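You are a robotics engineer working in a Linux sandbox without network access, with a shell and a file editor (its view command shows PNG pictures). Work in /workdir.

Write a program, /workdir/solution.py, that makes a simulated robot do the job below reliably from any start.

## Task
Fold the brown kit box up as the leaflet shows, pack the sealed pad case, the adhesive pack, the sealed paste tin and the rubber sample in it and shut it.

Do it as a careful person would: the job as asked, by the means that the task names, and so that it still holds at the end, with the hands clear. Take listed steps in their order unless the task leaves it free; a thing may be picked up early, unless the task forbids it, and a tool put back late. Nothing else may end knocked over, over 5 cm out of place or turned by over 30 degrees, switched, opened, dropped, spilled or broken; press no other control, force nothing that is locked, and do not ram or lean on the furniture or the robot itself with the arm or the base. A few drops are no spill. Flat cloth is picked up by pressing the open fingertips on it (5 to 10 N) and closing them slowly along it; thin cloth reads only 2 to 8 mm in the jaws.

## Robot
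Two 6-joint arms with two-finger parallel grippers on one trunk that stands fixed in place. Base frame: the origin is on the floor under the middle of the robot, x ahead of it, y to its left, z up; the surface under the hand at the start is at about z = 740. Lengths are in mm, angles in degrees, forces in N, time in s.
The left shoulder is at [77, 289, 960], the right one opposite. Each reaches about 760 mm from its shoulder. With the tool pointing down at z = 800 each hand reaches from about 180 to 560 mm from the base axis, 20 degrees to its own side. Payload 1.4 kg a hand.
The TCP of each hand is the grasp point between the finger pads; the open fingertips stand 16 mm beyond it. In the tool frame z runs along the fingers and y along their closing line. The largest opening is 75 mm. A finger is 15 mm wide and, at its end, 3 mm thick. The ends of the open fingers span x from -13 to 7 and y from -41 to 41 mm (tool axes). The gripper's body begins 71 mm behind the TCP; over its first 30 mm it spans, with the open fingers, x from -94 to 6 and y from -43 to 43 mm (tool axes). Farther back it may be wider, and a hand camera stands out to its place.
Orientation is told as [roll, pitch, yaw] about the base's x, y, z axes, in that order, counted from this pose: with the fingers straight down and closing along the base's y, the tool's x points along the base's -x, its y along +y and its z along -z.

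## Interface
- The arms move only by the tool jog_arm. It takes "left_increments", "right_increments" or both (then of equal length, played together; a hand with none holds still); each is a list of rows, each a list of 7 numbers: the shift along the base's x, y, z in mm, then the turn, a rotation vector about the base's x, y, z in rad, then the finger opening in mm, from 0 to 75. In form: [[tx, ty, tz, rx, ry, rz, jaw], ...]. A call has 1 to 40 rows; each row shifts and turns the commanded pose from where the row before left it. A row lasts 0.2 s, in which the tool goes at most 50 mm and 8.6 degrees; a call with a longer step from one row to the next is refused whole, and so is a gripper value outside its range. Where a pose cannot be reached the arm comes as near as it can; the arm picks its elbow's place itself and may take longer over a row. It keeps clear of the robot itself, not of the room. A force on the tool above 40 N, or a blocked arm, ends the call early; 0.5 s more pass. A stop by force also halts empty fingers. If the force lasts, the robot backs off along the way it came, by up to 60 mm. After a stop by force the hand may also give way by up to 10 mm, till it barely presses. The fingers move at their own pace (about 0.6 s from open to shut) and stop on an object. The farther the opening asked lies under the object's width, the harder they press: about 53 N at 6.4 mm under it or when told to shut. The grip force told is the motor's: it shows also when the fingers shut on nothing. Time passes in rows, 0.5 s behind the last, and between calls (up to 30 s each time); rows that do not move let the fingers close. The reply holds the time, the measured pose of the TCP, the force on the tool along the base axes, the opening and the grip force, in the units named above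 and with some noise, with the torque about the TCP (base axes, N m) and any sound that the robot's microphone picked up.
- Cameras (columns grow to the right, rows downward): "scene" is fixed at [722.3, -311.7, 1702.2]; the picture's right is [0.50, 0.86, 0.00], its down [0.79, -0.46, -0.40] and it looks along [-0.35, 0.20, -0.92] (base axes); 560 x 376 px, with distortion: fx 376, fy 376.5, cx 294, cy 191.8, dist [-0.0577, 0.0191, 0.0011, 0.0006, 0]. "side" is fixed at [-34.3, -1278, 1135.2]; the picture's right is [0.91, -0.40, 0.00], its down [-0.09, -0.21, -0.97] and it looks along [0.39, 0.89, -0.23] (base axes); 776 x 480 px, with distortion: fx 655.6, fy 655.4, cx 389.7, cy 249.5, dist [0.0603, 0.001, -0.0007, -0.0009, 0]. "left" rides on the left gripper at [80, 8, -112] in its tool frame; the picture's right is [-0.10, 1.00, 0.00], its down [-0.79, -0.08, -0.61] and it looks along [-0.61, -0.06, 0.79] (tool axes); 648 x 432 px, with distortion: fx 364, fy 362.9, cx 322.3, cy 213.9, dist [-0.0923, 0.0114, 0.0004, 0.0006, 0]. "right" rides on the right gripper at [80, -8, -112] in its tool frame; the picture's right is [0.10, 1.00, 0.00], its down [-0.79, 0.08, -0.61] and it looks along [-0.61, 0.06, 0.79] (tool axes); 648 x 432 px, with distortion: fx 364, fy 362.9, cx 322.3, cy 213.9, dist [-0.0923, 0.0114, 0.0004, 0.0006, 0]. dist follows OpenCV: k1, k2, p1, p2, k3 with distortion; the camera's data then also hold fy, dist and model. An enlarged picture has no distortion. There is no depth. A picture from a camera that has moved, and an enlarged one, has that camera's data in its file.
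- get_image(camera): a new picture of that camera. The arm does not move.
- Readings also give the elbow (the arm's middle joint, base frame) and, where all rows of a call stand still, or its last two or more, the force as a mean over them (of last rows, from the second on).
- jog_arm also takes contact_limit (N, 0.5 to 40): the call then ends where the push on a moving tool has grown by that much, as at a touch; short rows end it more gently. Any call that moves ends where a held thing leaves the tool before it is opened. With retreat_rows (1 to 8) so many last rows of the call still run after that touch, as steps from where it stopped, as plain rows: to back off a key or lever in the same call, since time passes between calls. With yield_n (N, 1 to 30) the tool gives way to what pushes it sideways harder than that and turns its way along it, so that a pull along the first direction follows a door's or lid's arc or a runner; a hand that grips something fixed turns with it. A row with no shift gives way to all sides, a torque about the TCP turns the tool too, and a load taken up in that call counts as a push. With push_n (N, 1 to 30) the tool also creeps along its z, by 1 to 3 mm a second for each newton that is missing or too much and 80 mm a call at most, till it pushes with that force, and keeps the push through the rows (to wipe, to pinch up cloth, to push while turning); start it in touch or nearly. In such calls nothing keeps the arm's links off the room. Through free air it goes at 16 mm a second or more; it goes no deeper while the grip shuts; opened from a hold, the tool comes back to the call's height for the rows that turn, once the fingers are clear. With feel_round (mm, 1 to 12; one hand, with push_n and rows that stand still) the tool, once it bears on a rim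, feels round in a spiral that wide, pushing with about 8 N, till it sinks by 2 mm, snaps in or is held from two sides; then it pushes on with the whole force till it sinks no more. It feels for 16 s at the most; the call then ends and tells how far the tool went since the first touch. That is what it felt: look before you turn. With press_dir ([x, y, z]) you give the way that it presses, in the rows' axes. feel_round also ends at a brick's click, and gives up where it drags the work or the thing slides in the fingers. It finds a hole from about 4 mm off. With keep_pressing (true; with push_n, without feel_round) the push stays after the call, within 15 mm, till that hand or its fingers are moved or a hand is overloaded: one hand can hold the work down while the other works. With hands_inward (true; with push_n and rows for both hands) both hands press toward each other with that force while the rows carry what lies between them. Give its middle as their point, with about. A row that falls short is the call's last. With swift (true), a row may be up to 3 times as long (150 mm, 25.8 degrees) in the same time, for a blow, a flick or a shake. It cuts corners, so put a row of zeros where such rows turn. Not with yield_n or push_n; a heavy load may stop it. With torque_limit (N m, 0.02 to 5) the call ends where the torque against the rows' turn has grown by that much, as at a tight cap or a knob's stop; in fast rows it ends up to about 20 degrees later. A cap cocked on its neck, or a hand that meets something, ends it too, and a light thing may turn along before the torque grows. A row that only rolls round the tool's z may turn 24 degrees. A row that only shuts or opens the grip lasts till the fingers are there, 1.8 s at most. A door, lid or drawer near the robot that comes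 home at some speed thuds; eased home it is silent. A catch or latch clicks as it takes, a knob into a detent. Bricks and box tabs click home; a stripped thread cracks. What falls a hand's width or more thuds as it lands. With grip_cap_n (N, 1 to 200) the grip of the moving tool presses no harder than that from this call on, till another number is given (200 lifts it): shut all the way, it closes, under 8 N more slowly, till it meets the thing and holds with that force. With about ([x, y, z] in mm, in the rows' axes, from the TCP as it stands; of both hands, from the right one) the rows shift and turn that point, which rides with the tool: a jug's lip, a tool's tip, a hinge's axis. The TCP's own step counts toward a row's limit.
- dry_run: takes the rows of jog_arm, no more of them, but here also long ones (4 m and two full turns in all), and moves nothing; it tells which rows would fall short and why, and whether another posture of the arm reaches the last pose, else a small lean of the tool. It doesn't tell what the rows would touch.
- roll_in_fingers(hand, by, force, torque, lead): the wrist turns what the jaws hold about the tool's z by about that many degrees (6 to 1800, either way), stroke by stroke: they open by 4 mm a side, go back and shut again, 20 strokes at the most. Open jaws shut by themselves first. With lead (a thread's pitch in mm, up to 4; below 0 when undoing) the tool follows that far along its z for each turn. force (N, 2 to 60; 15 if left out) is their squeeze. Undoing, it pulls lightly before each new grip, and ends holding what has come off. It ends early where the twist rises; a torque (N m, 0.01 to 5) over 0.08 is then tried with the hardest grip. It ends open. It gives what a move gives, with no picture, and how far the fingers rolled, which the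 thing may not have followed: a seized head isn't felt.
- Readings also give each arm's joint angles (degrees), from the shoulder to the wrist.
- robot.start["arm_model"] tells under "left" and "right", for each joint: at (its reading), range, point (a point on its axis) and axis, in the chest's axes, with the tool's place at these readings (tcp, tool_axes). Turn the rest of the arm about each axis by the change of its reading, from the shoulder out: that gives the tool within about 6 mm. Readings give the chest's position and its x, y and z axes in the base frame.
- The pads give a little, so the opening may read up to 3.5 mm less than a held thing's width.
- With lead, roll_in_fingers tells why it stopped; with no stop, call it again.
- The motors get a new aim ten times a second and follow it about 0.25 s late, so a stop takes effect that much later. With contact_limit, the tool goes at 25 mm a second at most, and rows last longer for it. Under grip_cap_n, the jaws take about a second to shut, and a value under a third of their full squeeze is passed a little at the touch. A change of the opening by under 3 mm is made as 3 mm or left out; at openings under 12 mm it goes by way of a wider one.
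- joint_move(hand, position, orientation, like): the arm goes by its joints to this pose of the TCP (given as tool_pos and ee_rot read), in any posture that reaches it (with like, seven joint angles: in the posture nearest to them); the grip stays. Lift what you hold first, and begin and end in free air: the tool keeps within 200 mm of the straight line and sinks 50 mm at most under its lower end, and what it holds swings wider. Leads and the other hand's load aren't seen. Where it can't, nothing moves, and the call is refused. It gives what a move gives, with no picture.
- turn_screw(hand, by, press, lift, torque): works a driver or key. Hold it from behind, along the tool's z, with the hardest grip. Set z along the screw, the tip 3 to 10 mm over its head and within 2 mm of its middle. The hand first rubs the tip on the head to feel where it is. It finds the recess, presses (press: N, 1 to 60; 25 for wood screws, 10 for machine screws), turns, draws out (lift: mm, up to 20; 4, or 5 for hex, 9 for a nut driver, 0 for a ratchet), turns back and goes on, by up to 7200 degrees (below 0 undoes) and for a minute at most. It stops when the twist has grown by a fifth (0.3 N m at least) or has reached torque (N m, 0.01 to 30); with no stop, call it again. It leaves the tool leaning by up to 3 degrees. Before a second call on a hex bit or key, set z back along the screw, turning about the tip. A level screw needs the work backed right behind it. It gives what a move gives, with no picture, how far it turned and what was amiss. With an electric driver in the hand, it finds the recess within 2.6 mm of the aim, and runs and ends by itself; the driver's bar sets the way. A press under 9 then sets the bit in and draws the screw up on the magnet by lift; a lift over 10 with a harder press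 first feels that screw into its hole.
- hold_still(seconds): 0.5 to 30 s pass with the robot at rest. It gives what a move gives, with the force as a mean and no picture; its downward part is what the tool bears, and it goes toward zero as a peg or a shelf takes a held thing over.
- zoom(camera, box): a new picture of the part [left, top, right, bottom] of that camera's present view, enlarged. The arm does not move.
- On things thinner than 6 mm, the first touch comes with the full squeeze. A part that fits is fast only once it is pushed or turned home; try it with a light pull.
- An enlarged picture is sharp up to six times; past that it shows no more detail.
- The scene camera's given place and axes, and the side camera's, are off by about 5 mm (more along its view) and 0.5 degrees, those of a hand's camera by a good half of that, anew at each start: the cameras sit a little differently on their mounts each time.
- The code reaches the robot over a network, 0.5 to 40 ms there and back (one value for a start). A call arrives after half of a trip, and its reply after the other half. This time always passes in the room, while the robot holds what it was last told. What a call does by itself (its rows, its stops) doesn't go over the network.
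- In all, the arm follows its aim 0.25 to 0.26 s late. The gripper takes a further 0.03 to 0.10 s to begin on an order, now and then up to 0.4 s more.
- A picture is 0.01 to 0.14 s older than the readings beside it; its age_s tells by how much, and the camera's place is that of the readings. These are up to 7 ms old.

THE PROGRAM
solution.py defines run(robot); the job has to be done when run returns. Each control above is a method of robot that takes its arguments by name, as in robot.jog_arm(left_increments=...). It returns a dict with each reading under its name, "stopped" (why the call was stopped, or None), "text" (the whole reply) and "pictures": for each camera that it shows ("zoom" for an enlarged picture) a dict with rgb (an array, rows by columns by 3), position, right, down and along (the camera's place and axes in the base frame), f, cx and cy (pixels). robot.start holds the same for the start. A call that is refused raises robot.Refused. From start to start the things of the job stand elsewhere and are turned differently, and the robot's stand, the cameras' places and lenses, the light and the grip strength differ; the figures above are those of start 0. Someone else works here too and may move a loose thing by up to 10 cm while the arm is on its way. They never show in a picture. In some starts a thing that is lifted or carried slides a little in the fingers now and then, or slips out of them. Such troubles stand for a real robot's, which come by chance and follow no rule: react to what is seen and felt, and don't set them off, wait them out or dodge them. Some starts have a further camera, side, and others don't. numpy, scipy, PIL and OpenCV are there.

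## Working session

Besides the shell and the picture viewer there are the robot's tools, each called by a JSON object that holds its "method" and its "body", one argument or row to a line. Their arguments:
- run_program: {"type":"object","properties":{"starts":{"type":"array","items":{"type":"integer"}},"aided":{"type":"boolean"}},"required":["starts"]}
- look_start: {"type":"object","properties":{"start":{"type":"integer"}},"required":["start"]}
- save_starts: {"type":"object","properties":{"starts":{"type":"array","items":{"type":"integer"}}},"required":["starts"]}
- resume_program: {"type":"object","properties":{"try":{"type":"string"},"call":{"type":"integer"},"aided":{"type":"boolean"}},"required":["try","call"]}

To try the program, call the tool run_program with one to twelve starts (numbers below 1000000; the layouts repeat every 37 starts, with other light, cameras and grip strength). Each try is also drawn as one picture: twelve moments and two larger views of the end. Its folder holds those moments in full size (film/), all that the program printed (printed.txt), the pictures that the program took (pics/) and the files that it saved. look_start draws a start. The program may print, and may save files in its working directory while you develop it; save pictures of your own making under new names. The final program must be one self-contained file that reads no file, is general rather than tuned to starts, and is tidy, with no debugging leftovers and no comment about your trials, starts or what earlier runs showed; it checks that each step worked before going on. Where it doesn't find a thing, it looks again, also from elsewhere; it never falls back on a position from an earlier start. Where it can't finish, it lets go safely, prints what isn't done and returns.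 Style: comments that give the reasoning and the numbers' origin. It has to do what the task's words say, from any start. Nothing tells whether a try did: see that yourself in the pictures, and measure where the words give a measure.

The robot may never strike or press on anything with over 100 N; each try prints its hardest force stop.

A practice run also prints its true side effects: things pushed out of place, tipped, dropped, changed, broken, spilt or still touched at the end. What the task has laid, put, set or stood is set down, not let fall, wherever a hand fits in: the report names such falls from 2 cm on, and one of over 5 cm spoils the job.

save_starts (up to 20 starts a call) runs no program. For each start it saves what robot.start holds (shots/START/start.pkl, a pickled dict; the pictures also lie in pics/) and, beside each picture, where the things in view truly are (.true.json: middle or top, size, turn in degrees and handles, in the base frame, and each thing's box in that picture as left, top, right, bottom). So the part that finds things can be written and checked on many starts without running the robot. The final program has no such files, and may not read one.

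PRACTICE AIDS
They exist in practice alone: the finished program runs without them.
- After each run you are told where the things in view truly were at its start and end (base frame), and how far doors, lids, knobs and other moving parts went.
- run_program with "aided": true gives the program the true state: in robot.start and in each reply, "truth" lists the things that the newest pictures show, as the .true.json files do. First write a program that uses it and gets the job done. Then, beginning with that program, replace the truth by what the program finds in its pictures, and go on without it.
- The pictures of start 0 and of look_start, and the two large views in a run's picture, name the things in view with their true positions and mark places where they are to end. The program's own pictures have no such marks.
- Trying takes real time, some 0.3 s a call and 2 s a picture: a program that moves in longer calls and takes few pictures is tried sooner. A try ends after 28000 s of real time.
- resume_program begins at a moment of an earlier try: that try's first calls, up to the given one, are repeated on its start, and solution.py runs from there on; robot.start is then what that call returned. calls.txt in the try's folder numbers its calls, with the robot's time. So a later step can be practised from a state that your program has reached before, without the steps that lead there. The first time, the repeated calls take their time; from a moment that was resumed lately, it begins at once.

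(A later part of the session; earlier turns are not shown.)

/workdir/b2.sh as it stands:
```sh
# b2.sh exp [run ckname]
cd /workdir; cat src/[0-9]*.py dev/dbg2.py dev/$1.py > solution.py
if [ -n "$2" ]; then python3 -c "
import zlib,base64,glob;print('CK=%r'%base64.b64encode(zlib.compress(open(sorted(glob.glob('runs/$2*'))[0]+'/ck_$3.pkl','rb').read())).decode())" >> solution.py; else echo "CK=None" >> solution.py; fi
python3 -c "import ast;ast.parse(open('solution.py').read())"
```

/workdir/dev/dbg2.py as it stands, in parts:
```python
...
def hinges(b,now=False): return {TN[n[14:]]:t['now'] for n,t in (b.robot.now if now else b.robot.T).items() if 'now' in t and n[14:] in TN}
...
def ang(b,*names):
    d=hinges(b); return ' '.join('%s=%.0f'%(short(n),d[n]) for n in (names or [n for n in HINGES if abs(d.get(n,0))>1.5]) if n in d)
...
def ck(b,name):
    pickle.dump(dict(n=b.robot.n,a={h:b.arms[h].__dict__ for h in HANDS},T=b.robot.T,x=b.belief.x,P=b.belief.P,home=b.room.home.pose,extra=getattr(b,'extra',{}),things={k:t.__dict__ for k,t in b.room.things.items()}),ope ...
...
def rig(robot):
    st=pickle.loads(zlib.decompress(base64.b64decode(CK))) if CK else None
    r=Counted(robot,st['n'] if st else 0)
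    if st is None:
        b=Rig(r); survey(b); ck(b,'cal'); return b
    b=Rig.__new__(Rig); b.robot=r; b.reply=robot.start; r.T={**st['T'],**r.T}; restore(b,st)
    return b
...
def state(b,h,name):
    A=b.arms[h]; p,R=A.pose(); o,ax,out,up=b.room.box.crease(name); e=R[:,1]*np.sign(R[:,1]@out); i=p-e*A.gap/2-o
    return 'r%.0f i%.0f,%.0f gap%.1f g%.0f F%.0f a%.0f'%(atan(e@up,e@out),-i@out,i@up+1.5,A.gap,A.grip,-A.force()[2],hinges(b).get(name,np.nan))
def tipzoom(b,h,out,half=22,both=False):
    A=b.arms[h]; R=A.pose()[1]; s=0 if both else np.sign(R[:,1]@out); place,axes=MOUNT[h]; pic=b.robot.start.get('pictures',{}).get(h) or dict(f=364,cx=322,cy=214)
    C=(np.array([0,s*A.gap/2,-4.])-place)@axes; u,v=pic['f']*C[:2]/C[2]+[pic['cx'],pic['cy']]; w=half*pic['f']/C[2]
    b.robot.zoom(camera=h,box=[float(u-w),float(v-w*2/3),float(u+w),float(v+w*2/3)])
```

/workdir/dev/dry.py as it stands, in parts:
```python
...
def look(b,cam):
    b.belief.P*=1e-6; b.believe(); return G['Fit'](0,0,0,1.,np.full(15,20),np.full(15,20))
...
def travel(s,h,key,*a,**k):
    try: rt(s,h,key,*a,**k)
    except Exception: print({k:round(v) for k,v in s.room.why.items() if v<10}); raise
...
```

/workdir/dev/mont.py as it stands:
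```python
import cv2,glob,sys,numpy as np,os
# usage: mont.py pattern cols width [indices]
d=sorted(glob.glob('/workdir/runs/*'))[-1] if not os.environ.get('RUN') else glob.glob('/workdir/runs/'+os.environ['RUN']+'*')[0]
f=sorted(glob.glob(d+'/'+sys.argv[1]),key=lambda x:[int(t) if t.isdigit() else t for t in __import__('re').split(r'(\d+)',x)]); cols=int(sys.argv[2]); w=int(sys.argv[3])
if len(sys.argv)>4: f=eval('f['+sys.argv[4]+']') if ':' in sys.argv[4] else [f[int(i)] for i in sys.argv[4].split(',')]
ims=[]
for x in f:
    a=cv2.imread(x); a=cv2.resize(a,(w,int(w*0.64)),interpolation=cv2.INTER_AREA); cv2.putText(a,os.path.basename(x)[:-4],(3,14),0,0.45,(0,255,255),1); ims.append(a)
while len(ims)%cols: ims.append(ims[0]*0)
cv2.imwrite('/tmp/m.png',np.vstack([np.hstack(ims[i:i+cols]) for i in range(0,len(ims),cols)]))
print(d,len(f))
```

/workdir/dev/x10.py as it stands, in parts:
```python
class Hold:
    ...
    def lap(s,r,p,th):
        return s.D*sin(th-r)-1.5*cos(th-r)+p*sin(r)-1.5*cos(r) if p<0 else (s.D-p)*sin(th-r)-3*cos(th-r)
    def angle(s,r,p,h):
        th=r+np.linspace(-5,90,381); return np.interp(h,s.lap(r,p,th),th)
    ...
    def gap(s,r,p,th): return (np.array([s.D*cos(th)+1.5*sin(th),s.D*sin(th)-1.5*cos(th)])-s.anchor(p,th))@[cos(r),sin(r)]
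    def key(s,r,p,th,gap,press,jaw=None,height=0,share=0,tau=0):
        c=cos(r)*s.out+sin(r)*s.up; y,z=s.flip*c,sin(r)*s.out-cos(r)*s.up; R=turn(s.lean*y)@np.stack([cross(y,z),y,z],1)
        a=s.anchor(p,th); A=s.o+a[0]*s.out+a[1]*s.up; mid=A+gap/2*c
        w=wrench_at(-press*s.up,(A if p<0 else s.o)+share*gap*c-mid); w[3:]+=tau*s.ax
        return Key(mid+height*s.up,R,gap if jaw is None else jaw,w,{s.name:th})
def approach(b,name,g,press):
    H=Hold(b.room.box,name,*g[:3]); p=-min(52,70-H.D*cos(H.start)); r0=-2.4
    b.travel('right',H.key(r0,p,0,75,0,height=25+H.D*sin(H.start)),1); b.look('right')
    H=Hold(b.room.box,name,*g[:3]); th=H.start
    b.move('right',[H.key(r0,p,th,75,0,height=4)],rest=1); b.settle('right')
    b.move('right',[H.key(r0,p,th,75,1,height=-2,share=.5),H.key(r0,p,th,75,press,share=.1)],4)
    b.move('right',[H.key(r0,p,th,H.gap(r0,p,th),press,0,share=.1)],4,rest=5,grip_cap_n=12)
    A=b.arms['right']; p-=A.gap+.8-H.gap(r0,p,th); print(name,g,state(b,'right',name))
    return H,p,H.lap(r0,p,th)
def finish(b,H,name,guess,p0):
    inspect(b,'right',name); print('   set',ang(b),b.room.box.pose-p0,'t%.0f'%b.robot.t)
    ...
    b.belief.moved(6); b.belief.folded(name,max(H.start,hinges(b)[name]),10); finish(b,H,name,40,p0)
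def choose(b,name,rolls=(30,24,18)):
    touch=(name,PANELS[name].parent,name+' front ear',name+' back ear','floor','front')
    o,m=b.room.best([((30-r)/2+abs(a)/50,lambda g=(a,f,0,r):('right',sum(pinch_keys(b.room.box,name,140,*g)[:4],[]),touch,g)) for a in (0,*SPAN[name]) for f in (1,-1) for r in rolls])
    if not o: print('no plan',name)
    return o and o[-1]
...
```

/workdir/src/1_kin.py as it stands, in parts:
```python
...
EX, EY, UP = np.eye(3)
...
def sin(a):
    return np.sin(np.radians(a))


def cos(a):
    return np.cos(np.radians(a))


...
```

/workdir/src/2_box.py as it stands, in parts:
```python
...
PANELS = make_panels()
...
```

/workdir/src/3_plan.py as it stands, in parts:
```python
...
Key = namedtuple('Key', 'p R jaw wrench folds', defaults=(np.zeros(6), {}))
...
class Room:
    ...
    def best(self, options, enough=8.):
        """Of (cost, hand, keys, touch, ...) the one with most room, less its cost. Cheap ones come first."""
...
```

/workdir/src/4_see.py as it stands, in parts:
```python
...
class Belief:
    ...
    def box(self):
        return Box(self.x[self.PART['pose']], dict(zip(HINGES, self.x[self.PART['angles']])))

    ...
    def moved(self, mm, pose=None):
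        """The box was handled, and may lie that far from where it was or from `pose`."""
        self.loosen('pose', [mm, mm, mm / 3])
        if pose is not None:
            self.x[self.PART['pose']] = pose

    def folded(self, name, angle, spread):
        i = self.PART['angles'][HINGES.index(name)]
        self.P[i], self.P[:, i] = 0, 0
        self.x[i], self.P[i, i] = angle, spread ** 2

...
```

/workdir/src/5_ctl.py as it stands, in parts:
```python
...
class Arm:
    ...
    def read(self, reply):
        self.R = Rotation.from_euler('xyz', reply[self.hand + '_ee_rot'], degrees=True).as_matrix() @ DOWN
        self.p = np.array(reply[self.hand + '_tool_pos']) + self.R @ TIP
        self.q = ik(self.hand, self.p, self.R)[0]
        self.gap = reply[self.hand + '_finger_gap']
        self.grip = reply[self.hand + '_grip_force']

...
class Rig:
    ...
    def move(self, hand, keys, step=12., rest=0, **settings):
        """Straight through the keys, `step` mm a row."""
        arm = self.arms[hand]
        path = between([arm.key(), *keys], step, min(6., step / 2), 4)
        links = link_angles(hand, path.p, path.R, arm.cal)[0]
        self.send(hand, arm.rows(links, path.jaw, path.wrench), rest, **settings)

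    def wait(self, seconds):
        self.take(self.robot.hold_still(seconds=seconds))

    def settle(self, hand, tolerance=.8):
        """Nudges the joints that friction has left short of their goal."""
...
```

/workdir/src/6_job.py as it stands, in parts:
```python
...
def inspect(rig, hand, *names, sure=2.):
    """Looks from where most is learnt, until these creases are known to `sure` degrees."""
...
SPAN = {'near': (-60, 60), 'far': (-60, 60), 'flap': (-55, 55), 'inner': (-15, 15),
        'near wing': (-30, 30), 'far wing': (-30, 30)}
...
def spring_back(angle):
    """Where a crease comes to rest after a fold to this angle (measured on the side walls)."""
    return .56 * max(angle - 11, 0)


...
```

{"method": "resume_program", "body": {
  "try": "039_start16",
  "call": 27,
  "aided": true
}}

```text
start 16: the program ran to its end; ended at 229 s after 126 calls; force stops 0; side effects: none; picture: runs/042_start16/film.png
truly, at the start (base frame, mm): brown kit box middle [397.0, -194.0, 741.0], turned 180.0 degrees; sealed pad case middle [445.0, 61.0, 749.0], turned 17.0 degrees; brown kit box inside top [397.0, -196.0, 743.0], turned 180.0 degrees; adhesive pack middle [576.0, 88.0, 750.0], turned 80.0 degrees; sealed paste tin middle [350.0, 85.0, 749.0], turned 73.0 degrees; rubber sample middle [282.0, 67.0, 749.0], turned 94.0 degrees; brown kit box right side middle [279.0, -194.0, 741.0], turned to 0.0 degrees (shut 90.0, open 0.0); brown kit box back wall middle [396.0, -308.0, 741.0], turned to -0.0 degrees (shut 90.0, open 0.0); brown kit box right back ear middle [278.0, -306.0, 741.0], turned to 0.0 degrees (shut 90.0, open 0.0); brown kit box front wall middle [397.0, -81.0, 741.0], turned to -0.0 degrees (shut 90.0,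 open 0.0); brown kit box right front ear middle [279.0, -81.0, 741.0], turned to -0.0 degrees (shut 90.0, open 0.0); brown kit box wall top middle [397.0, -51.0, 741.0], turned to -0.0 degrees (shut 90.0, open 0.0); brown kit box left side middle [515.0, -195.0, 741.0], turned to 0.0 degrees (shut 90.0, open 0.0); brown kit box inner wall middle [397.0, -22.0, 741.0], turned to -0.0 degrees (shut 90.0, open 0.0); brown kit box left back ear middle [514.0, -307.0, 741.0], turned to 0.0 degrees (shut 90.0, open 0.0); brown kit box left front ear middle [515.0, -82.0, 741.0], turned to -0.0 degrees (shut 90.0, open 0.0)
truly, at the end (base frame, mm): brown kit box middle [380.0, -182.0, 741.0], turned 175.0 degrees; sealed pad case middle [445.0, 61.0, 749.0], turned 17.0 degrees; brown kit box inside top [380.0, -183.0, 743.0], turned 175.0 degrees; adhesive pack middle [576.0, 88.0, 750.0], turned 80.0 degrees; sealed paste tin middle [350.0, 85.0, 749.0], turned 73.0 degrees; rubber sample middle [282.0, 67.0, 749.0], turned 94.0 degrees; brown kit box back wall middle [370.0, -295.0, 741.0], turned to 0.0 degrees (shut 90.0, open 0.0); brown kit box left back ear middle [488.0, -304.0, 743.0], turned to 0.2 degrees (shut 90.0, open 0.0); brown kit box left side middle [498.0, -192.0, 743.0], turned to 2.8 degrees (shut 90.0, open 0.0); brown kit box right back ear middle [253.0, -283.0, 745.0], turned to 0.1 degrees (shut 90.0, open 0.0); brown kit box right side middle [263.0, -171.0, 745.0], turned to 8.4 degrees (shut 90.0, open 0.0); brown kit box lid middle [360.0, -402.0, 741.0], turned to -0.0 degrees (shut 90.0, open 0.0); brown kit box front wall middle [390.0, -69.0, 742.0], turned to 0.1 degrees (shut 90.0, open 0.0); brown kit box left lid wing middle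 [467.0, -415.0, 743.0], turned to 4.3 degrees (shut 90.0, open 0.0); brown kit box right lid wing middle [253.0, -396.0, 743.0], turned to 3.1 degrees (shut 90.0, open 0.0); brown kit box left front ear middle [508.0, -80.0, 743.0], turned to 0.2 degrees (shut 90.0, open 0.0)
truly, parts that move: brown kit box right side turns from 90 (shut) to 0 (open) degrees: 0 at the start, 0 to 29.5 on the way, 8.4 at the end; brown kit box back wall turns from 90 (shut) to 0 (open) degrees: -0 at the start, -0.1 to 0.1 on the way, 0 at the end; brown kit box right back ear turns from 90 (shut) to 0 (open) degrees: 0 at the start, 0 to 0.1 on the way, 0.1 at the end; brown kit box front wall turns from 90 (shut) to 0 (open) degrees: -0 at the start, -0 to 0.5 on the way, 0.1 at the end; brown kit box right front ear turns from 90 (shut) to 0 (open) degrees: -0 at the start, -0 to -0 on the way, 0 at the end; brown kit box wall top turns from 90 (shut) to 0 (open) degrees: -0 at the start, -0 to -0 on the way, -0 at the end; brown kit box left side turns from 90 (shut) to 0 (open) degrees: 0 at the start, 0 to 20.1 on the way, 2.8 at the end; brown kit box inner wall turns from 90 (shut) to 0 (open) degrees: -0 at the start, -0 to -0 on the way, -0 at the end
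far (0, -1, 0, 24) r-2 i16,0 gap68.8 g10 F17 a0
   r1 i16,0 68.8 g10 F15 a4|r4 i17,1 68.5 g8 F14 a9|STEP|r6 i16,1 67.5 g12 F14 a12|r10 i17,1 67.2 g10 F13 a16|r13 i16,1 66.9 g9 F13 a20|STEP|r15 i15,1 63.4 g0 F13 a3
   set far=3 [ 1.   0.9 -0.2] t74
near wing (0, -1, 0, 30) r-1 i21,1 gap69.8 g15 F24 a1
   r2 i21,1 69.4 g15 F27 a6|r5 i22,1 69.4 g12 F26 a10|r8 i22,1 68.8 g10 F25 a15|r11 i22,1 68.5 g8 F23 a19|STEP|r13 i22,1 66.6 g0 F21 a3
   set nw=3 far=3 [-0.6  1.3  0. ] t100
far wing (0, 1, 0, 30) r-2 i21,-0 gap64.6 g14 F15 a1
   r1 i22,0 64.6 g13 F15 a5|r3 i22,0 64.3 g12 F14 a9|r6 i22,1 64.0 g11 F13 a14|r9 i23,1 63.7 g9 F13 a18|STEP|r13 i21,1 62.1 g8 F13 a22|STEP|r15 i18,1 57.0 g0 F12 a5
   set nw=3 far=4 fw=5 [ 2.7 -2.3  0.2] t126
near (60, 1, 0, 30) r-1 i13,1 gap68.8 g12 F22 a0
   r2 i14,0 68.8 g12 F25 a5|r4 i14,1 68.5 g10 F24 a8|r7 i14,1 68.2 g8 F23 a12|STEP|r10 i14,1 67.5 g13 F21 a16|r13 i14,1 67.2 g11 F21 a20|r16 i15,1 66.9 g8 F19 a24|STEP|r19 i11,1 63.4 g6 F18 a27|STEP|r22 i8,1 59.8 g6 F18 a30|STEP|r25 i6,1 55.0 g0 F17 a8
   set near=8 nw=3 far=4 fw=5 [ 1.6 -0.2 -0.2] t157
CK s1 99
far wing (0, 1, 0, 30) r-2 i22,0 gap66.2 g8 F14 a6
   h2.6 4:r-3 i18,1 61.1 g5 F10 a6|4:r-3 i13,1 55.0 g5 F10 a6|5:r-3 i8,0 48.6 g4 F10 a7|5:r-3 i3,0 42.6 g6 F10 a7|6:r-3 i-3,2 36.2 g8 F11 a9|8:r-4 i-9,3 31.0 g10 F11 a11|11:r-4 i-14,4 25.3 g14 F11 a13|13:r-4 i-16,6 22.7 g18 F11 a15|15:r-4 i-18,7 20.5 g21 F11 a17|19:r-2 i-32,1 13.4 g0 F8 a1|25:r-2 i-33,2 10.6 g0 F3 a1|33:r-2 i-33,2 8.3 g0 F1 a1|51:r-2 i-27,3 4.2 g0 F-1 a1|88:r-5 i8,10 0.0 g42 F-2 a4
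   set near=8 nw=3 far=4 fw=4 [-8.6  9.9 -4.6] t194
far (0, -1, 0, 30) r-2 i15,0 gap65.9 g8 F13 a5
   h1.6 2:r-3 i10,0 60.2 g2 F9 a5|2:r-3 i5,-0 53.8 g4 F9 a5|3:r-3 i-0,0 47.7 g5 F11 a5|4:r-3 i-7,0 41.6 g6 F10 a1|5:r-3 i-12,0 35.5 g4 F10 a1|6:r-3 i-19,0 28.8 g3 F10 a0|8:r-3 i-24,0 23.0 g2 F10 a0|10:r-3 i-28,0 19.5 g1 F10 a1|12:r-3 i-30,0 17.0 g2 F9 a0|16:r-3 i-34,0 13.1 g1 F7 a0|20:r-3 i-37,2 10.2 g1 F4 a0|28:r-2 i-40,2 6.4 g0 F1 a0|45:r-3 i-31,4 4.8 g0 F-3 a2|88:r-5 i5,21 0.0 g42 F-3 a3
   set near=8 nw=3 far=3 fw=4 [-10.7   1.7   0.1] t228
```

```bash
cd /workdir
python3 - <<'E'
s=open('dev/x10.py').read()
head=s[:s.index('def finish')].replace('def approach(b,name,g,press):','def approach(b,name,g,press,cap=12,share=.1):').replace('rest=5,grip_cap_n=12','rest=5 if cap>8 else 9,grip_cap_n=cap').replace('H.key(r0,p,th,75,press,share=.1)],4)','H.key(r0,p,th,75,press,share=share),H.key(r0,p,th,75,press,share=.12)],4)')
open('dev/h1.py','w').write(head+s[s.index('def choose'):s.index('def run')])
E
cat dev/h1.py > dev/x11.py; cat >> dev/x11.py <<'E'
def stage(b,name,g,cap=7,press=22):
    H,p,h=approach(b,name,g,press,cap); A=b.arms['right']; S=[]; p0=b.room.box.pose
    rs=list(np.arange(2,g[3]+.1,4))+[g[3]]*12; last=99
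    for i,r in enumerate(rs):
        th=H.angle(r,p,h); gap=min(H.gap(r,p,th),A.gap+.5); jaw=-p*cos(r)+1; A.jaw=jaw
        b.move('right',[H.key(r,p,th,gap,press,jaw)],2.8,grip_cap_n=cap); S.append(state(b,'right',name).replace('gap',''))
        if i>len(rs)-12 and last-A.gap<.5: break
        last=A.gap
    print('  ','|'.join(S)); top=hinges(b)[name]; rest=max(H.start,spring_back(top))
    b.move('right',[H.key(r,p,th,75,8),H.key(0,p,th,75,3),H.key(0,p,th,75,0,height=3),H.key(0,p,th,75,0,height=25+H.D*sin(rest))],rest=1,grip_cap_n=200)
    b.belief.moved(5); b.belief.folded(name,rest,8); inspect(b,'right',name); print('   set',ang(b),b.room.box.pose-p0,'t%.0f'%b.robot.t)
def run(robot):
    b=rig(robot)
    for name in ('far','far','far','far wing','far wing','far wing'):
        g=choose(b,name)
        if g: stage(b,name,g)
    ck(b,'s2')
E
sh b2.sh x11 042 s1
```

```text
(no output)
```

{"method": "resume_program", "body": {
  "try": "042_start16",
  "call": 99,
  "aided": true
}}

```text
start 16: the program crashed; ended at 217 s after 40 calls; force stops 0; side effects: kit box is still touched; picture: runs/043_start16/film.png
truly, at the start (base frame, mm): brown kit box middle [397.0, -194.0, 741.0], turned 180.0 degrees; sealed pad case middle [445.0, 61.0, 749.0], turned 17.0 degrees; brown kit box inside top [397.0, -196.0, 743.0], turned 180.0 degrees; adhesive pack middle [576.0, 88.0, 750.0], turned 80.0 degrees; sealed paste tin middle [350.0, 85.0, 749.0], turned 73.0 degrees; rubber sample middle [282.0, 67.0, 749.0], turned 94.0 degrees; brown kit box right side middle [279.0, -194.0, 741.0], turned to 0.0 degrees (shut 90.0, open 0.0); brown kit box back wall middle [396.0, -308.0, 741.0], turned to -0.0 degrees (shut 90.0, open 0.0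); brown kit box right back ear middle [278.0, -306.0, 741.0], turned to 0.0 degrees (shut 90.0, open 0.0); brown kit box front wall middle [397.0, -81.0, 741.0], turned to -0.0 degrees (shut 90.0, open 0.0); brown kit box right front ear middle [279.0, -81.0, 741.0], turned to -0.0 degrees (shut 90.0, open 0.0); brown kit box wall top middle [397.0, -51.0, 741.0], turned to -0.0 degrees (shut 90.0, open 0.0); brown kit box left side middle [515.0, -195.0, 741.0], turned to 0.0 degrees (shut 90.0, open 0.0); brown kit box inner wall middle [397.0, -22.0, 741.0], turned to -0.0 degrees (shut 90.0, open 0.0); brown kit box left back ear middle [514.0, -307.0, 741.0], turned to 0.0 degrees (shut 90.0, open 0.0); brown kit box left front ear middle [515.0, -82.0, 741.0], turned to -0.0 degrees (shut 90.0, open 0.0)
truly, at the end (base frame, mm): brown kit box middle [401.0, -192.0, 741.0], turned 179.0 degrees; sealed pad case middle [445.0, 61.0, 749.0], turned 17.0 degrees; brown kit box inside top [401.0, -194.0, 743.0], turned 179.0 degrees; adhesive pack middle [576.0, 88.0, 750.0], turned 80.0 degrees; sealed paste tin middle [350.0, 85.0, 749.0], turned 73.0 degrees; rubber sample middle [282.0, 67.0, 749.0], turned 94.0 degrees; brown kit box left side middle [519.0, -193.0, 745.0], turned to 8.3 degrees (shut 90.0, open 0.0); brown kit box left front ear middle [519.0, -81.0, 745.0], turned to -0.0 degrees (shut 90.0, open 0.0); brown kit box left back ear middle [517.0, -306.0, 745.0], turned to 0.0 degrees (shut 90.0, open 0.0); brown kit box front wall middle [402.0, -79.0, 742.0], turned to 0.1 degrees (shut 90.0, open 0.0); brown kit box back wall middle [399.0, -305.0, 742.0], turned to 0.0 degrees (shut 90.0, open 0.0); brown kit box wall top middle [402.0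, -49.0, 742.0], turned to -0.0 degrees (shut 90.0, open 0.0); brown kit box inner wall middle [402.0, -20.0, 742.0], turned to -0.0 degrees (shut 90.0, open 0.0); box leaflet middle [697.0, -220.0, 873.0], turned -90.0 degrees; brown kit box right side middle [283.0, -191.0, 745.0], turned to 8.4 degrees (shut 90.0, open 0.0); brown kit box left lid wing middle [506.0, -418.0, 743.0], turned to 5.2 degrees (shut 90.0, open 0.0)
truly, parts that move: brown kit box right side turns from 90 (shut) to 0 (open) degrees: 0 at the start, 0 to 29.5 on the way, 8.4 at the end; brown kit box back wall turns from 90 (shut) to 0 (open) degrees: -0 at the start, -0.1 to 0.1 on the way, 0 at the end; brown kit box right back ear turns from 90 (shut) to 0 (open) degrees: 0 at the start, 0 to 0.1 on the way, 0.1 at the end; brown kit box front wall turns from 90 (shut) to 0 (open) degrees: -0 at the start, -0 to 0.2 on the way, 0.1 at the end; brown kit box right front ear turns from 90 (shut) to 0 (open) degrees: -0 at the start, -0 to -0 on the way, 0 at the end; brown kit box wall top turns from 90 (shut) to 0 (open) degrees: -0 at the start, -0 to -0 on the way, -0 at the end; brown kit box left side turns from 90 (shut) to 0 (open) degrees: 0 at the start, 0 to 25.6 on the way, 8.3 at the end; brown kit box inner wall turns from 90 (shut) to 0 (open) degrees: -0 at the start, -0 to -0 on the way, -0 at the end
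far (-60, -1, 0, 30) r-2 i14,-1 gap65.9 g8 F16 a5
   r1 i15,-1 65.9 g7 F16 a10|r5 i16,-1 65.6 g6 F15 a15|r9 i14,-0 62.7 g11 F15 a15|r14 i14,-1 62.4 g9 F14 a20|r18 i14,-0 61.8 g6 F12 a25|r21 i14,-0 56.3 g0 F14 a7|r24 i13,-0 34.2 g0 F13 a7|r28 i14,-1 11.8 g0 F14 a7|r29 i15,-2 11.8 g0 F12 a7|r29 i15,-2 11.8 g0 F13 a7
   set near=8 nw=3 far=7 fw=5 [ 1.1  2.1 -0.3] t190
far (0, -1, 0, 30) r-2 i15,-2 gap66.2 g8 F17 a8
Traceback (most recent call last):
  File "solution.py", line 1153, in run
    if g: stage(b,name,g)
          ~~~~~^^^^^^^^^^
  File "solution.py", line 1143, in stage
    b.move('right',[H.key(r,p,th,gap,press,jaw)],2.8,grip_cap_n=cap); S.append(state(b,'right',name).replace('gap',''))
    ~~~~~~^^^^^^^^^^^^^^^^^^^^^^^^^^^^^^^^^^^^^^^^^^^^^^^^^^^^^^^^^^
  File "solution.py", line 791, in move
    self.send(hand, arm.rows(links, path.jaw, path.wrench), rest, **settings)
    ~~~~~~~~~^^^^^^^^^^^^^^^^^^^^^^^^^^^^^^^^^^^^^^^^^^^^^^^^^^^^^^^^^^^^^^^^
  File "solution.py", line 1083, in _s
    try: _send(b,h,*a,**k)
         ~~~~~^^^^^^^^^^^^
  File "solution.py", line 784, in send
    raise Stopped(f"{hand} hand: {self.reply['stopped'] or short[0]}")
<run_path>.Stopped: right hand: stopped in row 4 (right hand): the arm was blocked (hand on something outside); the commanded pose is now the measured one
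```

```bash
cd /workdir
python3 - <<'E'
s=open('dev/h1.py').read()
a=s[:s.index('def approach')]; c=s[s.index('def choose'):]
open('dev/h1.py','w').write(a+'''def approach(b,name,g,press,p,cap=12,share=.3,r0=-3.):
    H=Hold(b.room.box,name,*g[:3]); wide=min(75,H.gap(r0,p,H.start)+12)
    b.travel('right',H.key(r0,p,0,wide,0,height=25+H.D*sin(H.start)),1); b.look('right')
    H=Hold(b.room.box,name,*g[:3]); th=H.start
    b.move('right',[H.key(r0,p,th,wide,0,height=4)],rest=1); b.settle('right')
    b.move('right',[H.key(r0,p,th,wide,1,height=-2,share=.5),H.key(r0,p,th,wide,press*.6,share=share),H.key(r0,p,th,wide,press,share=.12)],4)
    b.move('right',[H.key(r0,p,th,H.gap(r0,p,th),press,0,share=.12)],4,rest=5,grip_cap_n=cap)
    A=b.arms['right']; p-=A.gap+.8-H.gap(r0,p,th); print(name,g,'p%.1f'%p,state(b,'right',name))
    return H,p,H.lap(r0,p,th)
def choose(b,name,rolls=(40,34,28,22)):
    touch=(name,PANELS[name].parent,name+' front ear',name+' back ear','floor','front')
    def make(g):
        H=Hold(b.room.box,name,*g[:3]); s=H.start
        return 'right',[H.key(-3,0,s,65,0,height=25),H.key(-3,0,s,65,0),H.key(-3,0,s,65,19),H.key(-3,0,s,53,19),H.key(g[3],0,s+g[3]+3,53,19)],touch,g
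    o,m=b.room.best([((rolls[0]-r)/2+abs(a)/50,lambda g=(a,f,0,r):make(g)) for a in (0,*SPAN[name]) for f in (1,-1) for r in rolls])
    if not o: print('no plan',name)
    return o and o[-1]
def done(b,name,guess,p0):
    b.belief.moved(5); b.belief.folded(name,guess,8); inspect(b,'right',name); print('   set',ang(b),b.room.box.pose-p0,'t%.0f'%b.robot.t)
''')
E
cat dev/h1.py > dev/x12.py; cat >> dev/x12.py <<'E'
def lift(b,name,g,press=19):
    H,p,h=approach(b,name,g,press,0.); A=b.arms['right']; S=[]; p0=b.room.box.pose; tipzoom(b,'right',H.out)
    for r in np.linspace(-3,g[3],8)[1:]:
        th=H.angle(r,p,h); b.move('right',[H.key(r,p,th,H.gap(r,p,th),press,0,tau=2*(th-H.start))],3.2,grip_cap_n=12); S.append(state(b,'right',name).replace('gap',''))
        if A.grip<2: break
    print('  ','|'.join(S))
    b.move('right',[H.key(r,-3,th,66,3),H.key(r,-3,th,66,0,height=10),H.key(0,-3,th,66,0,height=45)],rest=1,grip_cap_n=200)
    done(b,name,spring_back(th),p0)
def climb(b,name,g,press=8,r=-2.):
    H,p,h=approach(b,name,g,14,-8.,8); A=b.arms['right']; S=[]; p0=b.room.box.pose; h-=1.2
    ps=np.linspace(p,H.D-h,200); ths=np.array([H.angle(r,q,h) for q in ps]); gaps=np.array([H.gap(r,q,t) for q,t in zip(ps,ths)])
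    jaw=A.gap
    while jaw>3:
        jaw=max(0,jaw-(6.2 if jaw>26 else 3.1)); i=np.argmin(np.abs(gaps-jaw-1.)); A.jaw=jaw
        b.move('right',[H.key(r,ps[i],ths[i],gaps[i],press*min(1,jaw/25+.2),jaw,tau=1.5*(ths[i]-H.start))],8,grip_cap_n=50); S.append('%.0f:'%ths[i]+state(b,'right',name).replace('gap',''))
    print('   h%.1f'%h,'|'.join(S)); tipzoom(b,'right',H.out,50,True)
    k=A.key(); b.move('right',[Key(k.p+15*H.out,k.R,75),Key(k.p+15*H.out+40*UP,k.R,75)],rest=1,grip_cap_n=200)
    done(b,name,max(H.start,hinges(b)[name]),p0)
def run(robot):
    b=rig(robot)
    for name in ('far','near wing','far wing','flap','near'):
        g=choose(b,name)
        if g: lift(b,name,g)
    ck(b,'s1')
    for name in ('far wing','far'):
        g=choose(b,name)
        if g: climb(b,name,g)
    ck(b,'s2')
E
sh b2.sh x12 039 cal
```

```text
(no output)
```

{"method": "resume_program", "body": {
  "try": "039_start16",
  "call": 27,
  "aided": true
}}

```text
start 16: the program crashed; ended at 70 s after 17 calls; force stops 0; side effects: none; picture: runs/044_start16/film.png
truly, at the start (base frame, mm): brown kit box middle [397.0, -194.0, 741.0], turned 180.0 degrees; sealed pad case middle [445.0, 61.0, 749.0], turned 17.0 degrees; brown kit box inside top [397.0, -196.0, 743.0], turned 180.0 degrees; adhesive pack middle [576.0, 88.0, 750.0], turned 80.0 degrees; sealed paste tin middle [350.0, 85.0, 749.0], turned 73.0 degrees; rubber sample middle [282.0, 67.0, 749.0], turned 94.0 degrees; brown kit box right side middle [279.0, -194.0, 741.0], turned to 0.0 degrees (shut 90.0, open 0.0); brown kit box back wall middle [396.0, -308.0, 741.0], turned to -0.0 degrees (shut 90.0, open 0.0); brown kit box right back ear middle [278.0, -306.0, 741.0],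 turned to 0.0 degrees (shut 90.0, open 0.0); brown kit box front wall middle [397.0, -81.0, 741.0], turned to -0.0 degrees (shut 90.0, open 0.0); brown kit box right front ear middle [279.0, -81.0, 741.0], turned to -0.0 degrees (shut 90.0, open 0.0); brown kit box wall top middle [397.0, -51.0, 741.0], turned to -0.0 degrees (shut 90.0, open 0.0); brown kit box left side middle [515.0, -195.0, 741.0], turned to 0.0 degrees (shut 90.0, open 0.0); brown kit box inner wall middle [397.0, -22.0, 741.0], turned to -0.0 degrees (shut 90.0, open 0.0); brown kit box left back ear middle [514.0, -307.0, 741.0], turned to 0.0 degrees (shut 90.0, open 0.0); brown kit box left front ear middle [515.0, -82.0, 741.0], turned to -0.0 degrees (shut 90.0, open 0.0)
truly, at the end (base frame, mm): brown kit box middle [401.0, -193.0, 741.0], turned 179.0 degrees; sealed pad case middle [445.0, 61.0, 749.0], turned 17.0 degrees; brown kit box inside top [401.0, -195.0, 743.0], turned 179.0 degrees; adhesive pack middle [576.0, 88.0, 750.0], turned 80.0 degrees; sealed paste tin middle [350.0, 85.0, 749.0], turned 73.0 degrees; rubber sample middle [282.0, 67.0, 749.0], turned 94.0 degrees; brown kit box left side middle [520.0, -195.0, 744.0], turned to 5.3 degrees (shut 90.0, open 0.0); brown kit box left front ear middle [521.0, -82.0, 744.0], turned to 0.0 degrees (shut 90.0, open 0.0); brown kit box left back ear middle [518.0, -307.0, 744.0], turned to 0.0 degrees (shut 90.0, open 0.0); brown kit box front wall middle [403.0, -80.0, 742.0], turned to 0.0 degrees (shut 90.0, open 0.0); brown kit box back wall middle [400.0, -307.0, 741.0], turned to 0.0 degrees (shut 90.0, open 0.0); brown kit box wall top middle [403.0, -50.0, 742.0], turned to -0.0 degrees (shut 90.0, open 0.0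); brown kit box inner wall middle [403.0, -21.0, 742.0], turned to -0.0 degrees (shut 90.0, open 0.0); box leaflet middle [697.0, -220.0, 873.0], turned -90.0 degrees; brown kit box right side middle [283.0, -192.0, 741.0], turned to -0.0 degrees (shut 90.0, open 0.0); brown kit box left lid wing middle [507.0, -419.0, 742.0], turned to 0.0 degrees (shut 90.0, open 0.0)
truly, parts that move: brown kit box right side turns from 90 (shut) to 0 (open) degrees: 0 at the start, 0 to 0 on the way, -0 at the end; brown kit box back wall turns from 90 (shut) to 0 (open) degrees: -0 at the start, -0 to 0.1 on the way, 0 at the end; brown kit box right back ear turns from 90 (shut) to 0 (open) degrees: 0 at the start, 0 to 0 on the way, 0 at the end; brown kit box front wall turns from 90 (shut) to 0 (open) degrees: -0 at the start, -0 to -0 on the way, 0 at the end; brown kit box right front ear turns from 90 (shut) to 0 (open) degrees: -0 at the start, -0 to -0 on the way, -0 at the end; brown kit box wall top turns from 90 (shut) to 0 (open) degrees: -0 at the start, -0 to -0 on the way, -0 at the end; brown kit box left side turns from 90 (shut) to 0 (open) degrees: 0 at the start, 0 to 25.4 on the way, 5.3 at the end; brown kit box inner wall turns from 90 (shut) to 0 (open) degrees: -0 at the start, -0 to -0 on the way, -0 at the end
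far (0, -1, 0, 28) p2.8 r-2 i-3,0 gap49.3 g14 F15 a0
Traceback (most recent call last):
  File "solution.py", line 1165, in run
    if g: lift(b,name,g)
          ~~~~^^^^^^^^^^
  File "solution.py", line 1146, in lift
    th=H.angle(r,p,h); b.move('right',[H.key(r,p,th,H.gap(r,p,th),press,0,tau=2*(th-H.start))],3.2,grip_cap_n=12); S.append(state(b,'right',name).replace('gap',''))
                       ~~~~~~^^^^^^^^^^^^^^^^^^^^^^^^^^^^^^^^^^^^^^^^^^^^^^^^^^^^^^^^^^^^^^^^^^^^^^^^^^^^^^^^^^^^
  File "solution.py", line 791, in move
    self.send(hand, arm.rows(links, path.jaw, path.wrench), rest, **settings)
    ~~~~~~~~~^^^^^^^^^^^^^^^^^^^^^^^^^^^^^^^^^^^^^^^^^^^^^^^^^^^^^^^^^^^^^^^^
  File "solution.py", line 1083, in _s
    try: _send(b,h,*a,**k)
         ~~~~~^^^^^^^^^^^^
  File "solution.py", line 784, in send
    raise Stopped(f"{hand} hand: {self.reply['stopped'] or short[0]}")
<run_path>.Stopped: right hand: stopped in row 3 (right hand): the held thing left the tool; the commanded pose is now the measured one
```

```bash
cd /workdir; python3 - <<'E'
s=open('dev/x12.py').read()
s=s.replace("""        th=H.angle(r,p,h); b.move('right',[H.key(r,p,th,H.gap(r,p,th),press,0,tau=2*(th-H.start))],3.2,grip_cap_n=12); S.append(state(b,'right',name).replace('gap',''))
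""","""        th=H.angle(r,p,h)
        try: b.move('right',[H.key(r,p,th,H.gap(r,p,th),press,0,tau=2*(th-H.start))],3.2,grip_cap_n=12)
        except Stopped as e: S.append(str(e)[35:70]); break
        S.append(state(b,'right',name).replace('gap',''))
        if name=='far': tipzoom(b,'right',H.out,12)
""").replace("np.linspace(-3,g[3],8)","np.linspace(-3,g[3],12)").replace("tipzoom(b,'right',H.out)","tipzoom(b,'right',H.out,12)")
s=s.replace("    for name in ('far wing','far'):","    for name in ():")
open('dev/x12.py','w').write(s)
E
sh b2.sh x12 039 cal
```

```text
(no output)
```

{"method": "resume_program", "body": {
  "try": "039_start16",
  "call": 27,
  "aided": true
}}

```text
start 16: the program ran to its end; ended at 139 s after 79 calls; force stops 0; side effects: none; picture: runs/045_start16/film.png
truly, at the start (base frame, mm): brown kit box middle [397.0, -194.0, 741.0], turned 180.0 degrees; sealed pad case middle [445.0, 61.0, 749.0], turned 17.0 degrees; brown kit box inside top [397.0, -196.0, 743.0], turned 180.0 degrees; adhesive pack middle [576.0, 88.0, 750.0], turned 80.0 degrees; sealed paste tin middle [350.0, 85.0, 749.0], turned 73.0 degrees; rubber sample middle [282.0, 67.0, 749.0], turned 94.0 degrees; brown kit box right side middle [279.0, -194.0, 741.0], turned to 0.0 degrees (shut 90.0, open 0.0); brown kit box back wall middle [396.0, -308.0, 741.0], turned to -0.0 degrees (shut 90.0, open 0.0); brown kit box right back ear middle [278.0, -306.0, 741.0], turned to 0.0 degrees (shut 90.0, open 0.0); brown kit box front wall middle [397.0, -81.0, 741.0], turned to -0.0 degrees (shut 90.0, open 0.0); brown kit box right front ear middle [279.0, -81.0, 741.0], turned to -0.0 degrees (shut 90.0, open 0.0); brown kit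 box wall top middle [397.0, -51.0, 741.0], turned to -0.0 degrees (shut 90.0, open 0.0); brown kit box left side middle [515.0, -195.0, 741.0], turned to 0.0 degrees (shut 90.0, open 0.0); brown kit box inner wall middle [397.0, -22.0, 741.0], turned to -0.0 degrees (shut 90.0, open 0.0); brown kit box left back ear middle [514.0, -307.0, 741.0], turned to 0.0 degrees (shut 90.0, open 0.0); brown kit box left front ear middle [515.0, -82.0, 741.0], turned to -0.0 degrees (shut 90.0, open 0.0)
truly, at the end (base frame, mm): brown kit box middle [392.0, -195.0, 742.0], turned 180.0 degrees; sealed pad case middle [445.0, 61.0, 749.0], turned 17.0 degrees; brown kit box inside top [392.0, -196.0, 743.0], turned 180.0 degrees; adhesive pack middle [576.0, 88.0, 750.0], turned 80.0 degrees; sealed paste tin middle [350.0, 85.0, 749.0], turned 73.0 degrees; rubber sample middle [282.0, 67.0, 749.0], turned 94.0 degrees; brown kit box lid middle [392.0, -416.0, 741.0], turned to 0.1 degrees (shut 90.0, open 0.0); brown kit box left lid wing middle [500.0, -420.0, 742.0], turned to 0.2 degrees (shut 90.0, open 0.0); brown kit box back wall middle [392.0, -308.0, 742.0], turned to -0.1 degrees (shut 90.0, open 0.0); brown kit box left back ear middle [510.0, -307.0, 745.0], turned to 0.0 degrees (shut 90.0, open 0.0); brown kit box lid flap middle [392.0, -519.0, 742.0], turned to 0.4 degrees (shut 90.0, open 0.0); brown kit box right lid wing middle [285.0, -419.0, 746.0], turned to 12.6 degrees (shut 90.0, open 0.0); brown kit box right back ear middle [274.0, -307.0, 742.0], turned to 0.0 degrees (shut 90.0, open 0.0); ageing tube middle [465.0, -618.0, 803.0], turned -90.0 degrees; bored stopper middle [380.0, -618.0, 762.0], turned -90.0 degrees; brown kit box left side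 middle [510.0, -195.0, 745.0], turned to 7.2 degrees (shut 90.0, open 0.0)
truly, parts that move: brown kit box right side turns from 90 (shut) to 0 (open) degrees: 0 at the start, 0 to 0.5 on the way, 0.5 at the end; brown kit box back wall turns from 90 (shut) to 0 (open) degrees: -0 at the start, -0.5 to 0.1 on the way, -0.1 at the end; brown kit box right back ear turns from 90 (shut) to 0 (open) degrees: 0 at the start, 0 to 0 on the way, 0 at the end; brown kit box front wall turns from 90 (shut) to 0 (open) degrees: -0 at the start, -0 to 0.1 on the way, 0.1 at the end; brown kit box right front ear turns from 90 (shut) to 0 (open) degrees: -0 at the start, -0 to 0.1 on the way, 0.1 at the end; brown kit box wall top turns from 90 (shut) to 0 (open) degrees: -0 at the start, -0 to -0 on the way, -0 at the end; brown kit box left side turns from 90 (shut) to 0 (open) degrees: 0 at the start, 0 to 29.9 on the way, 7.2 at the end; brown kit box inner wall turns from 90 (shut) to 0 (open) degrees: -0 at the start, -0 to -0 on the way, -0 at the end
far (0, -1, 0, 28) p2.5 r-2 i-4,0 gap49.6 g12 F15 a0
   r0 i-3,1 49.6 g12 F14 a2|r3 i-3,0 49.6 g12 F14 a5|r6 i-2,1 49.3 g11 F13 a8|r8 i-2,1 49.3 g11 F13 a11|r11 i-2,1 49.3 g11 F13 a14|r14 i-2,1 49.3 g10 F12 a16|r17 i-2,2 49.3 g11 F12 a19|r19 i-1,1 49.3 g11 F12 a22|r22 i-0,2 49.3 g11 F11 a25|r25 i0,1 49.3 g10 F10 a27|r27 i1,1 49.3 g10 F10 a30
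   set far=7 [-5.4 -0.2  0.4] t77
near wing (0, -1, 0, 40) p-1.3 r-2 i-4,1 gap45.4 g14 F24 a0
   r2 i-4,1 45.4 g14 F24 a5|r6 i-3,1 45.4 g13 F24 a9|r10 i-3,1 45.1 g12 F22 a13|r13 i-3,2 45.1 g11 F20 a17|r17 i-2,2 44.8 g10 F19 a21|r21 i-2,2 44.5 g9 F17 a25|r25 i-2,2 44.2 g8 F16 a29|r29 i-5,2 41.6 g12 F16 a31|r33 i-4,2 41.6 g11 F15 a35|r37 i-4,2 41.3 g12 F14 a39|r41 i-4,2 41.3 g12 F14 a43
   set nw=13 far=7 [0.3 0.1 0.2] t114
far wing (0, 1, 0, 28) p2.8 r-3 i-2,0 gap41.3 g8 F15 a0
   r-1 i-2,0 41.3 g8 F15 a3|r2 i-1,1 41.3 g8 F14 a6|r5 i-1,1 41.3 g8 F14 a8|r8 i-1,1 41.3 g8 F13 a11|r10 i-3,1 25.0 g0 F13 a0
   set nw=13 far=7 [ 0.8 -1.2 -0.5] t139
no plan flap
no plan near
CK s1 106
CK s2 106
```

```bash
cd /workdir; python3 dev/mont.py 'pics/*zoom.png' 4 390
```

```text
/workdir/runs/045_start16 14
```

View /tmp/m.png

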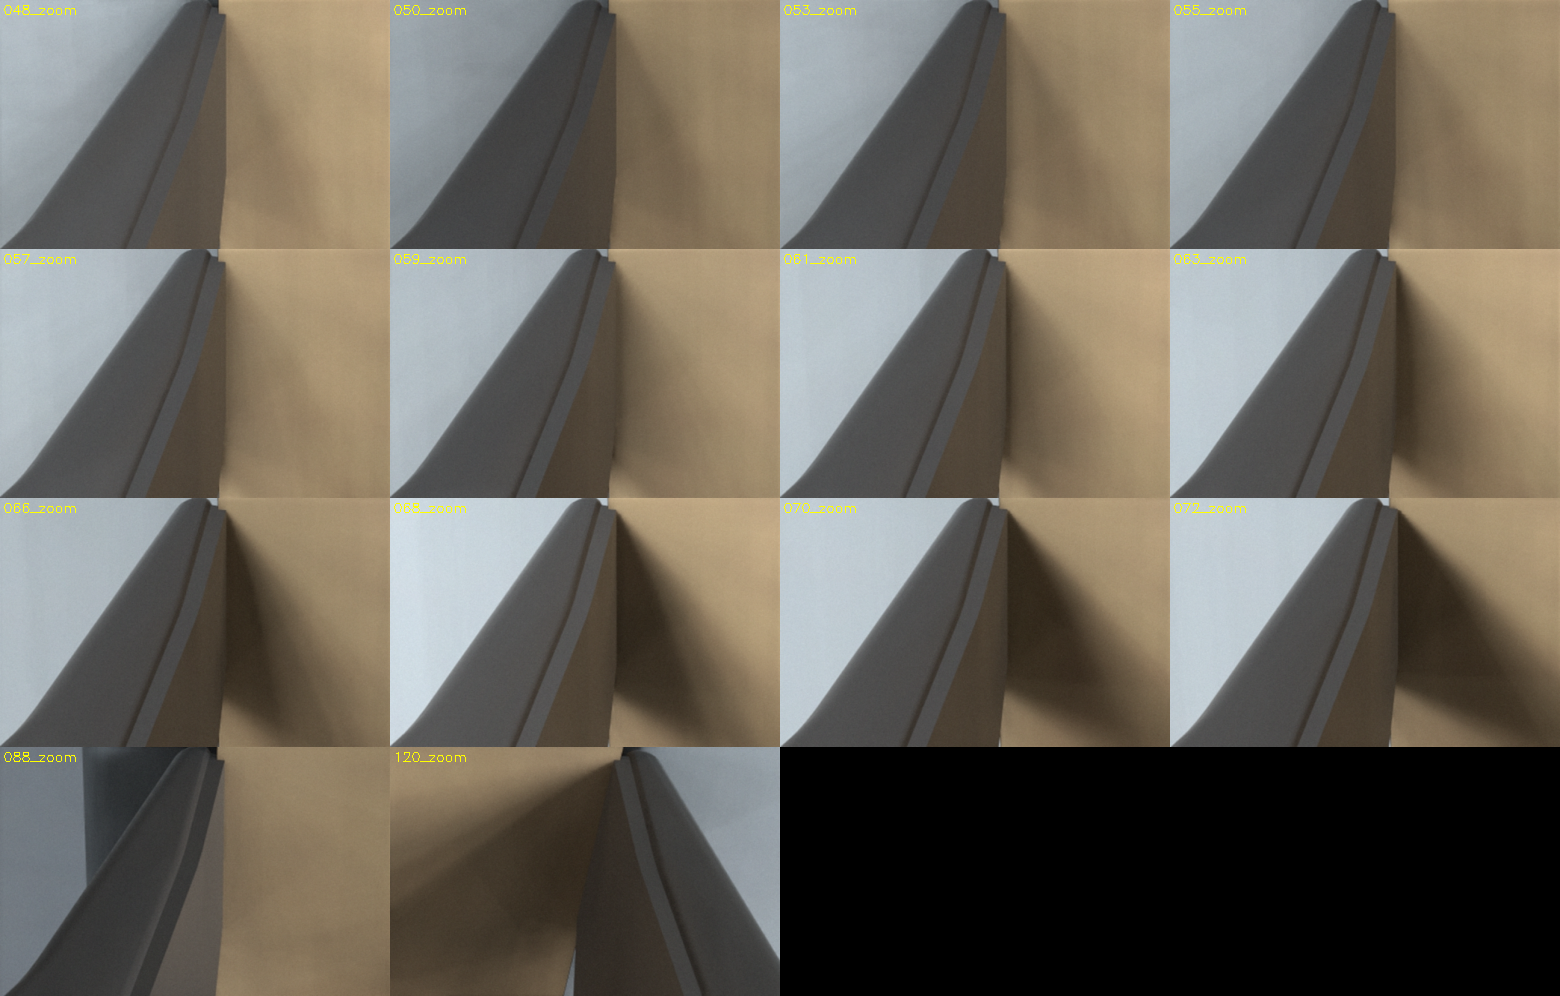

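```bash
cd /workdir
cat > dev/h2.py <<'E'
def St(b,H): return state(b,'right',H.name).replace('gap','')
def land(b,name,g,p,press,r0=-3.,wide=None):
    H=Hold(b.room.box,name,*g[:3]); wide=wide or min(75,H.gap(r0,p,H.start)+9)
    b.travel('right',H.key(r0,p,0,wide,0,height=25+H.D*sin(H.start)),1); b.look('right')
    H=Hold(b.room.box,name,*g[:3]); th=H.start
    b.move('right',[H.key(r0,p,th,wide,0,height=4)],rest=1); b.settle('right')
    b.move('right',[H.key(r0,p,th,wide,1,height=-2,share=.5*(th<20)),H.key(r0,p,th,wide,press*.6,share=.3*(th<20)),H.key(r0,p,th,wide,press,share=.12*(th<20))],4)
    return H,wide
def lift(b,name,g,press=19,r0=-3.):
    H,wide=land(b,name,g,-7.,press); A=b.arms['right']; S=[]; p0=b.room.box.pose; th=H.start; p=0.
    end=H.gap(r0,p,th)-1.4; h=H.lap(r0,p,th); n=int((wide-end)/3.1)
    for jaw in np.linspace(wide,end,n+1)[1:]:
        q=max(-7,p-(jaw-end)); b.move('right',[H.key(r0,q,th,jaw,press,share=.12)],9,grip_cap_n=200); S.append('%.0f'%A.grip)
    try:
        for r in np.linspace(r0,g[3],6)[1:]:
            th=H.angle(r,p,h); b.move('right',[H.key(r,p,th,end+1.4,press,end,tau=2*(th-H.start))],4); S.append(St(b,H))
            if A.grip<2: break
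        b.wait(2); r=r/2-3; th=H.angle(r,p,h); b.move('right',[H.key(r,p,th,end+1.4,press*.7,end)],6); S.append(St(b,H))
    except Stopped as e: S.append(str(e)[35:70])
    print('lift',name,g,'|'.join(S))
    b.move('right',[H.key(r,-3,th,66,3),H.key(r,-3,th,66,0,height=10),H.key(0,-3,th,66,0,height=45)],rest=1)
    done(b,name,hinges(b)[name],p0)
def climb(b,name,g,press=10,r=-2.):
    H,wide=land(b,name,g,-7.,press); A=b.arms['right']; S=[]; p0=b.room.box.pose; h=H.lap(r,-7,H.start)-1
    ps=np.linspace(-7,H.D-h,200); ths=np.array([H.angle(r,q,h) for q in ps]); gaps=np.array([H.gap(r,q,t) for q,t in zip(ps,ths)])
    jaw=wide
    while jaw>3:
        jaw=max(0,jaw-(6.2 if jaw>30 else 3.1)); i=np.argmin(np.abs(gaps-jaw-1.)); A.jaw=jaw
        b.move('right',[H.key(r,ps[i],ths[i],max(gaps[i],jaw),press*min(1,jaw/40+.15),jaw,tau=1.5*(ths[i]-H.start))],8,grip_cap_n=200); S.append('%.0f:'%ths[i]+St(b,H))
    print('climb',name,g,'h%.1f'%h,'|'.join(S)); tipzoom(b,'right',H.out,50,True); S=[]
    for r in np.linspace(0,g[3],4):
        b.move('right',[H.key(r,H.D-h,90+r,3,2,0,tau=1.5*(90+r))],8); S.append(St(b,H))
    b.wait(4); print('  roll','|'.join(S)); rest=spring_back(90+r)
    b.move('right',[H.key(0,H.D-h,90,3,1,0),H.key(0,H.D-h,90,3,0,0)],10)
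    k=A.key(); b.move('right',[Key(k.p+15*H.out,k.R,75)],6); b.move('right',[Key(k.p+15*H.out+40*UP,k.R,75)],rest=1)
    done(b,name,hinges(b)[name],p0)
def flatten(b,name,g,goal,press=17):
    H=Hold(b.room.box,name,*g[:3]); I=min(52,70-H.D*cos(H.start)); H,wide=land(b,name,g,-I,press,0.,75); A=b.arms['right']; S=[]; p0=b.room.box.pose
    def gap(r,th): return H.gap(r,-I,th) if th-r<=90 else (I*sin(th)+1.5*(1-cos(th)))/sin(th-r)
    steps=[(0,H.start+8),(g[3]/2,80),(g[3],100),*[(g[3],t) for t in np.linspace(100,goal,6)[1:]]]
    for r,th in steps:
        b.move('right',[H.key(r,-I,th,gap(r,th),press,gap(r,th)-.5)],6); S.append('%.0f:'%th+St(b,H))
    b.wait(10); print('flatten',name,g,'I%.0f'%I,'|'.join(S),St(b,H))
    b.move('right',[H.key(r,-I,th,gap(r,th),press*.8) for r,th in steps[:1:-2]]+[H.key(g[3]/2,-I,90,70,6),H.key(0,-I,90,75,0),H.key(0,-I,90,75,0,height=75)],9,rest=1)
    done(b,name,hinges(b)[name],p0)
E
cat dev/h1.py dev/h2.py > dev/x13.py; cat >> dev/x13.py <<'E'
def run(robot):
    b=rig(robot)
    lift(b,'far',choose(b,'far')); lift(b,'far wing',choose(b,'far wing'))
    for name in ('near wing','far'):
        climb(b,name,choose(b,name)); ck(b,name.replace(' ',''))
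        if hinges(b)[name]>45: flatten(b,name,choose(b,name),170 if 'wing' in name else 142)
    ck(b,'s2')
E
sh b2.sh x13 045 s1
```

```text
(no output)
```

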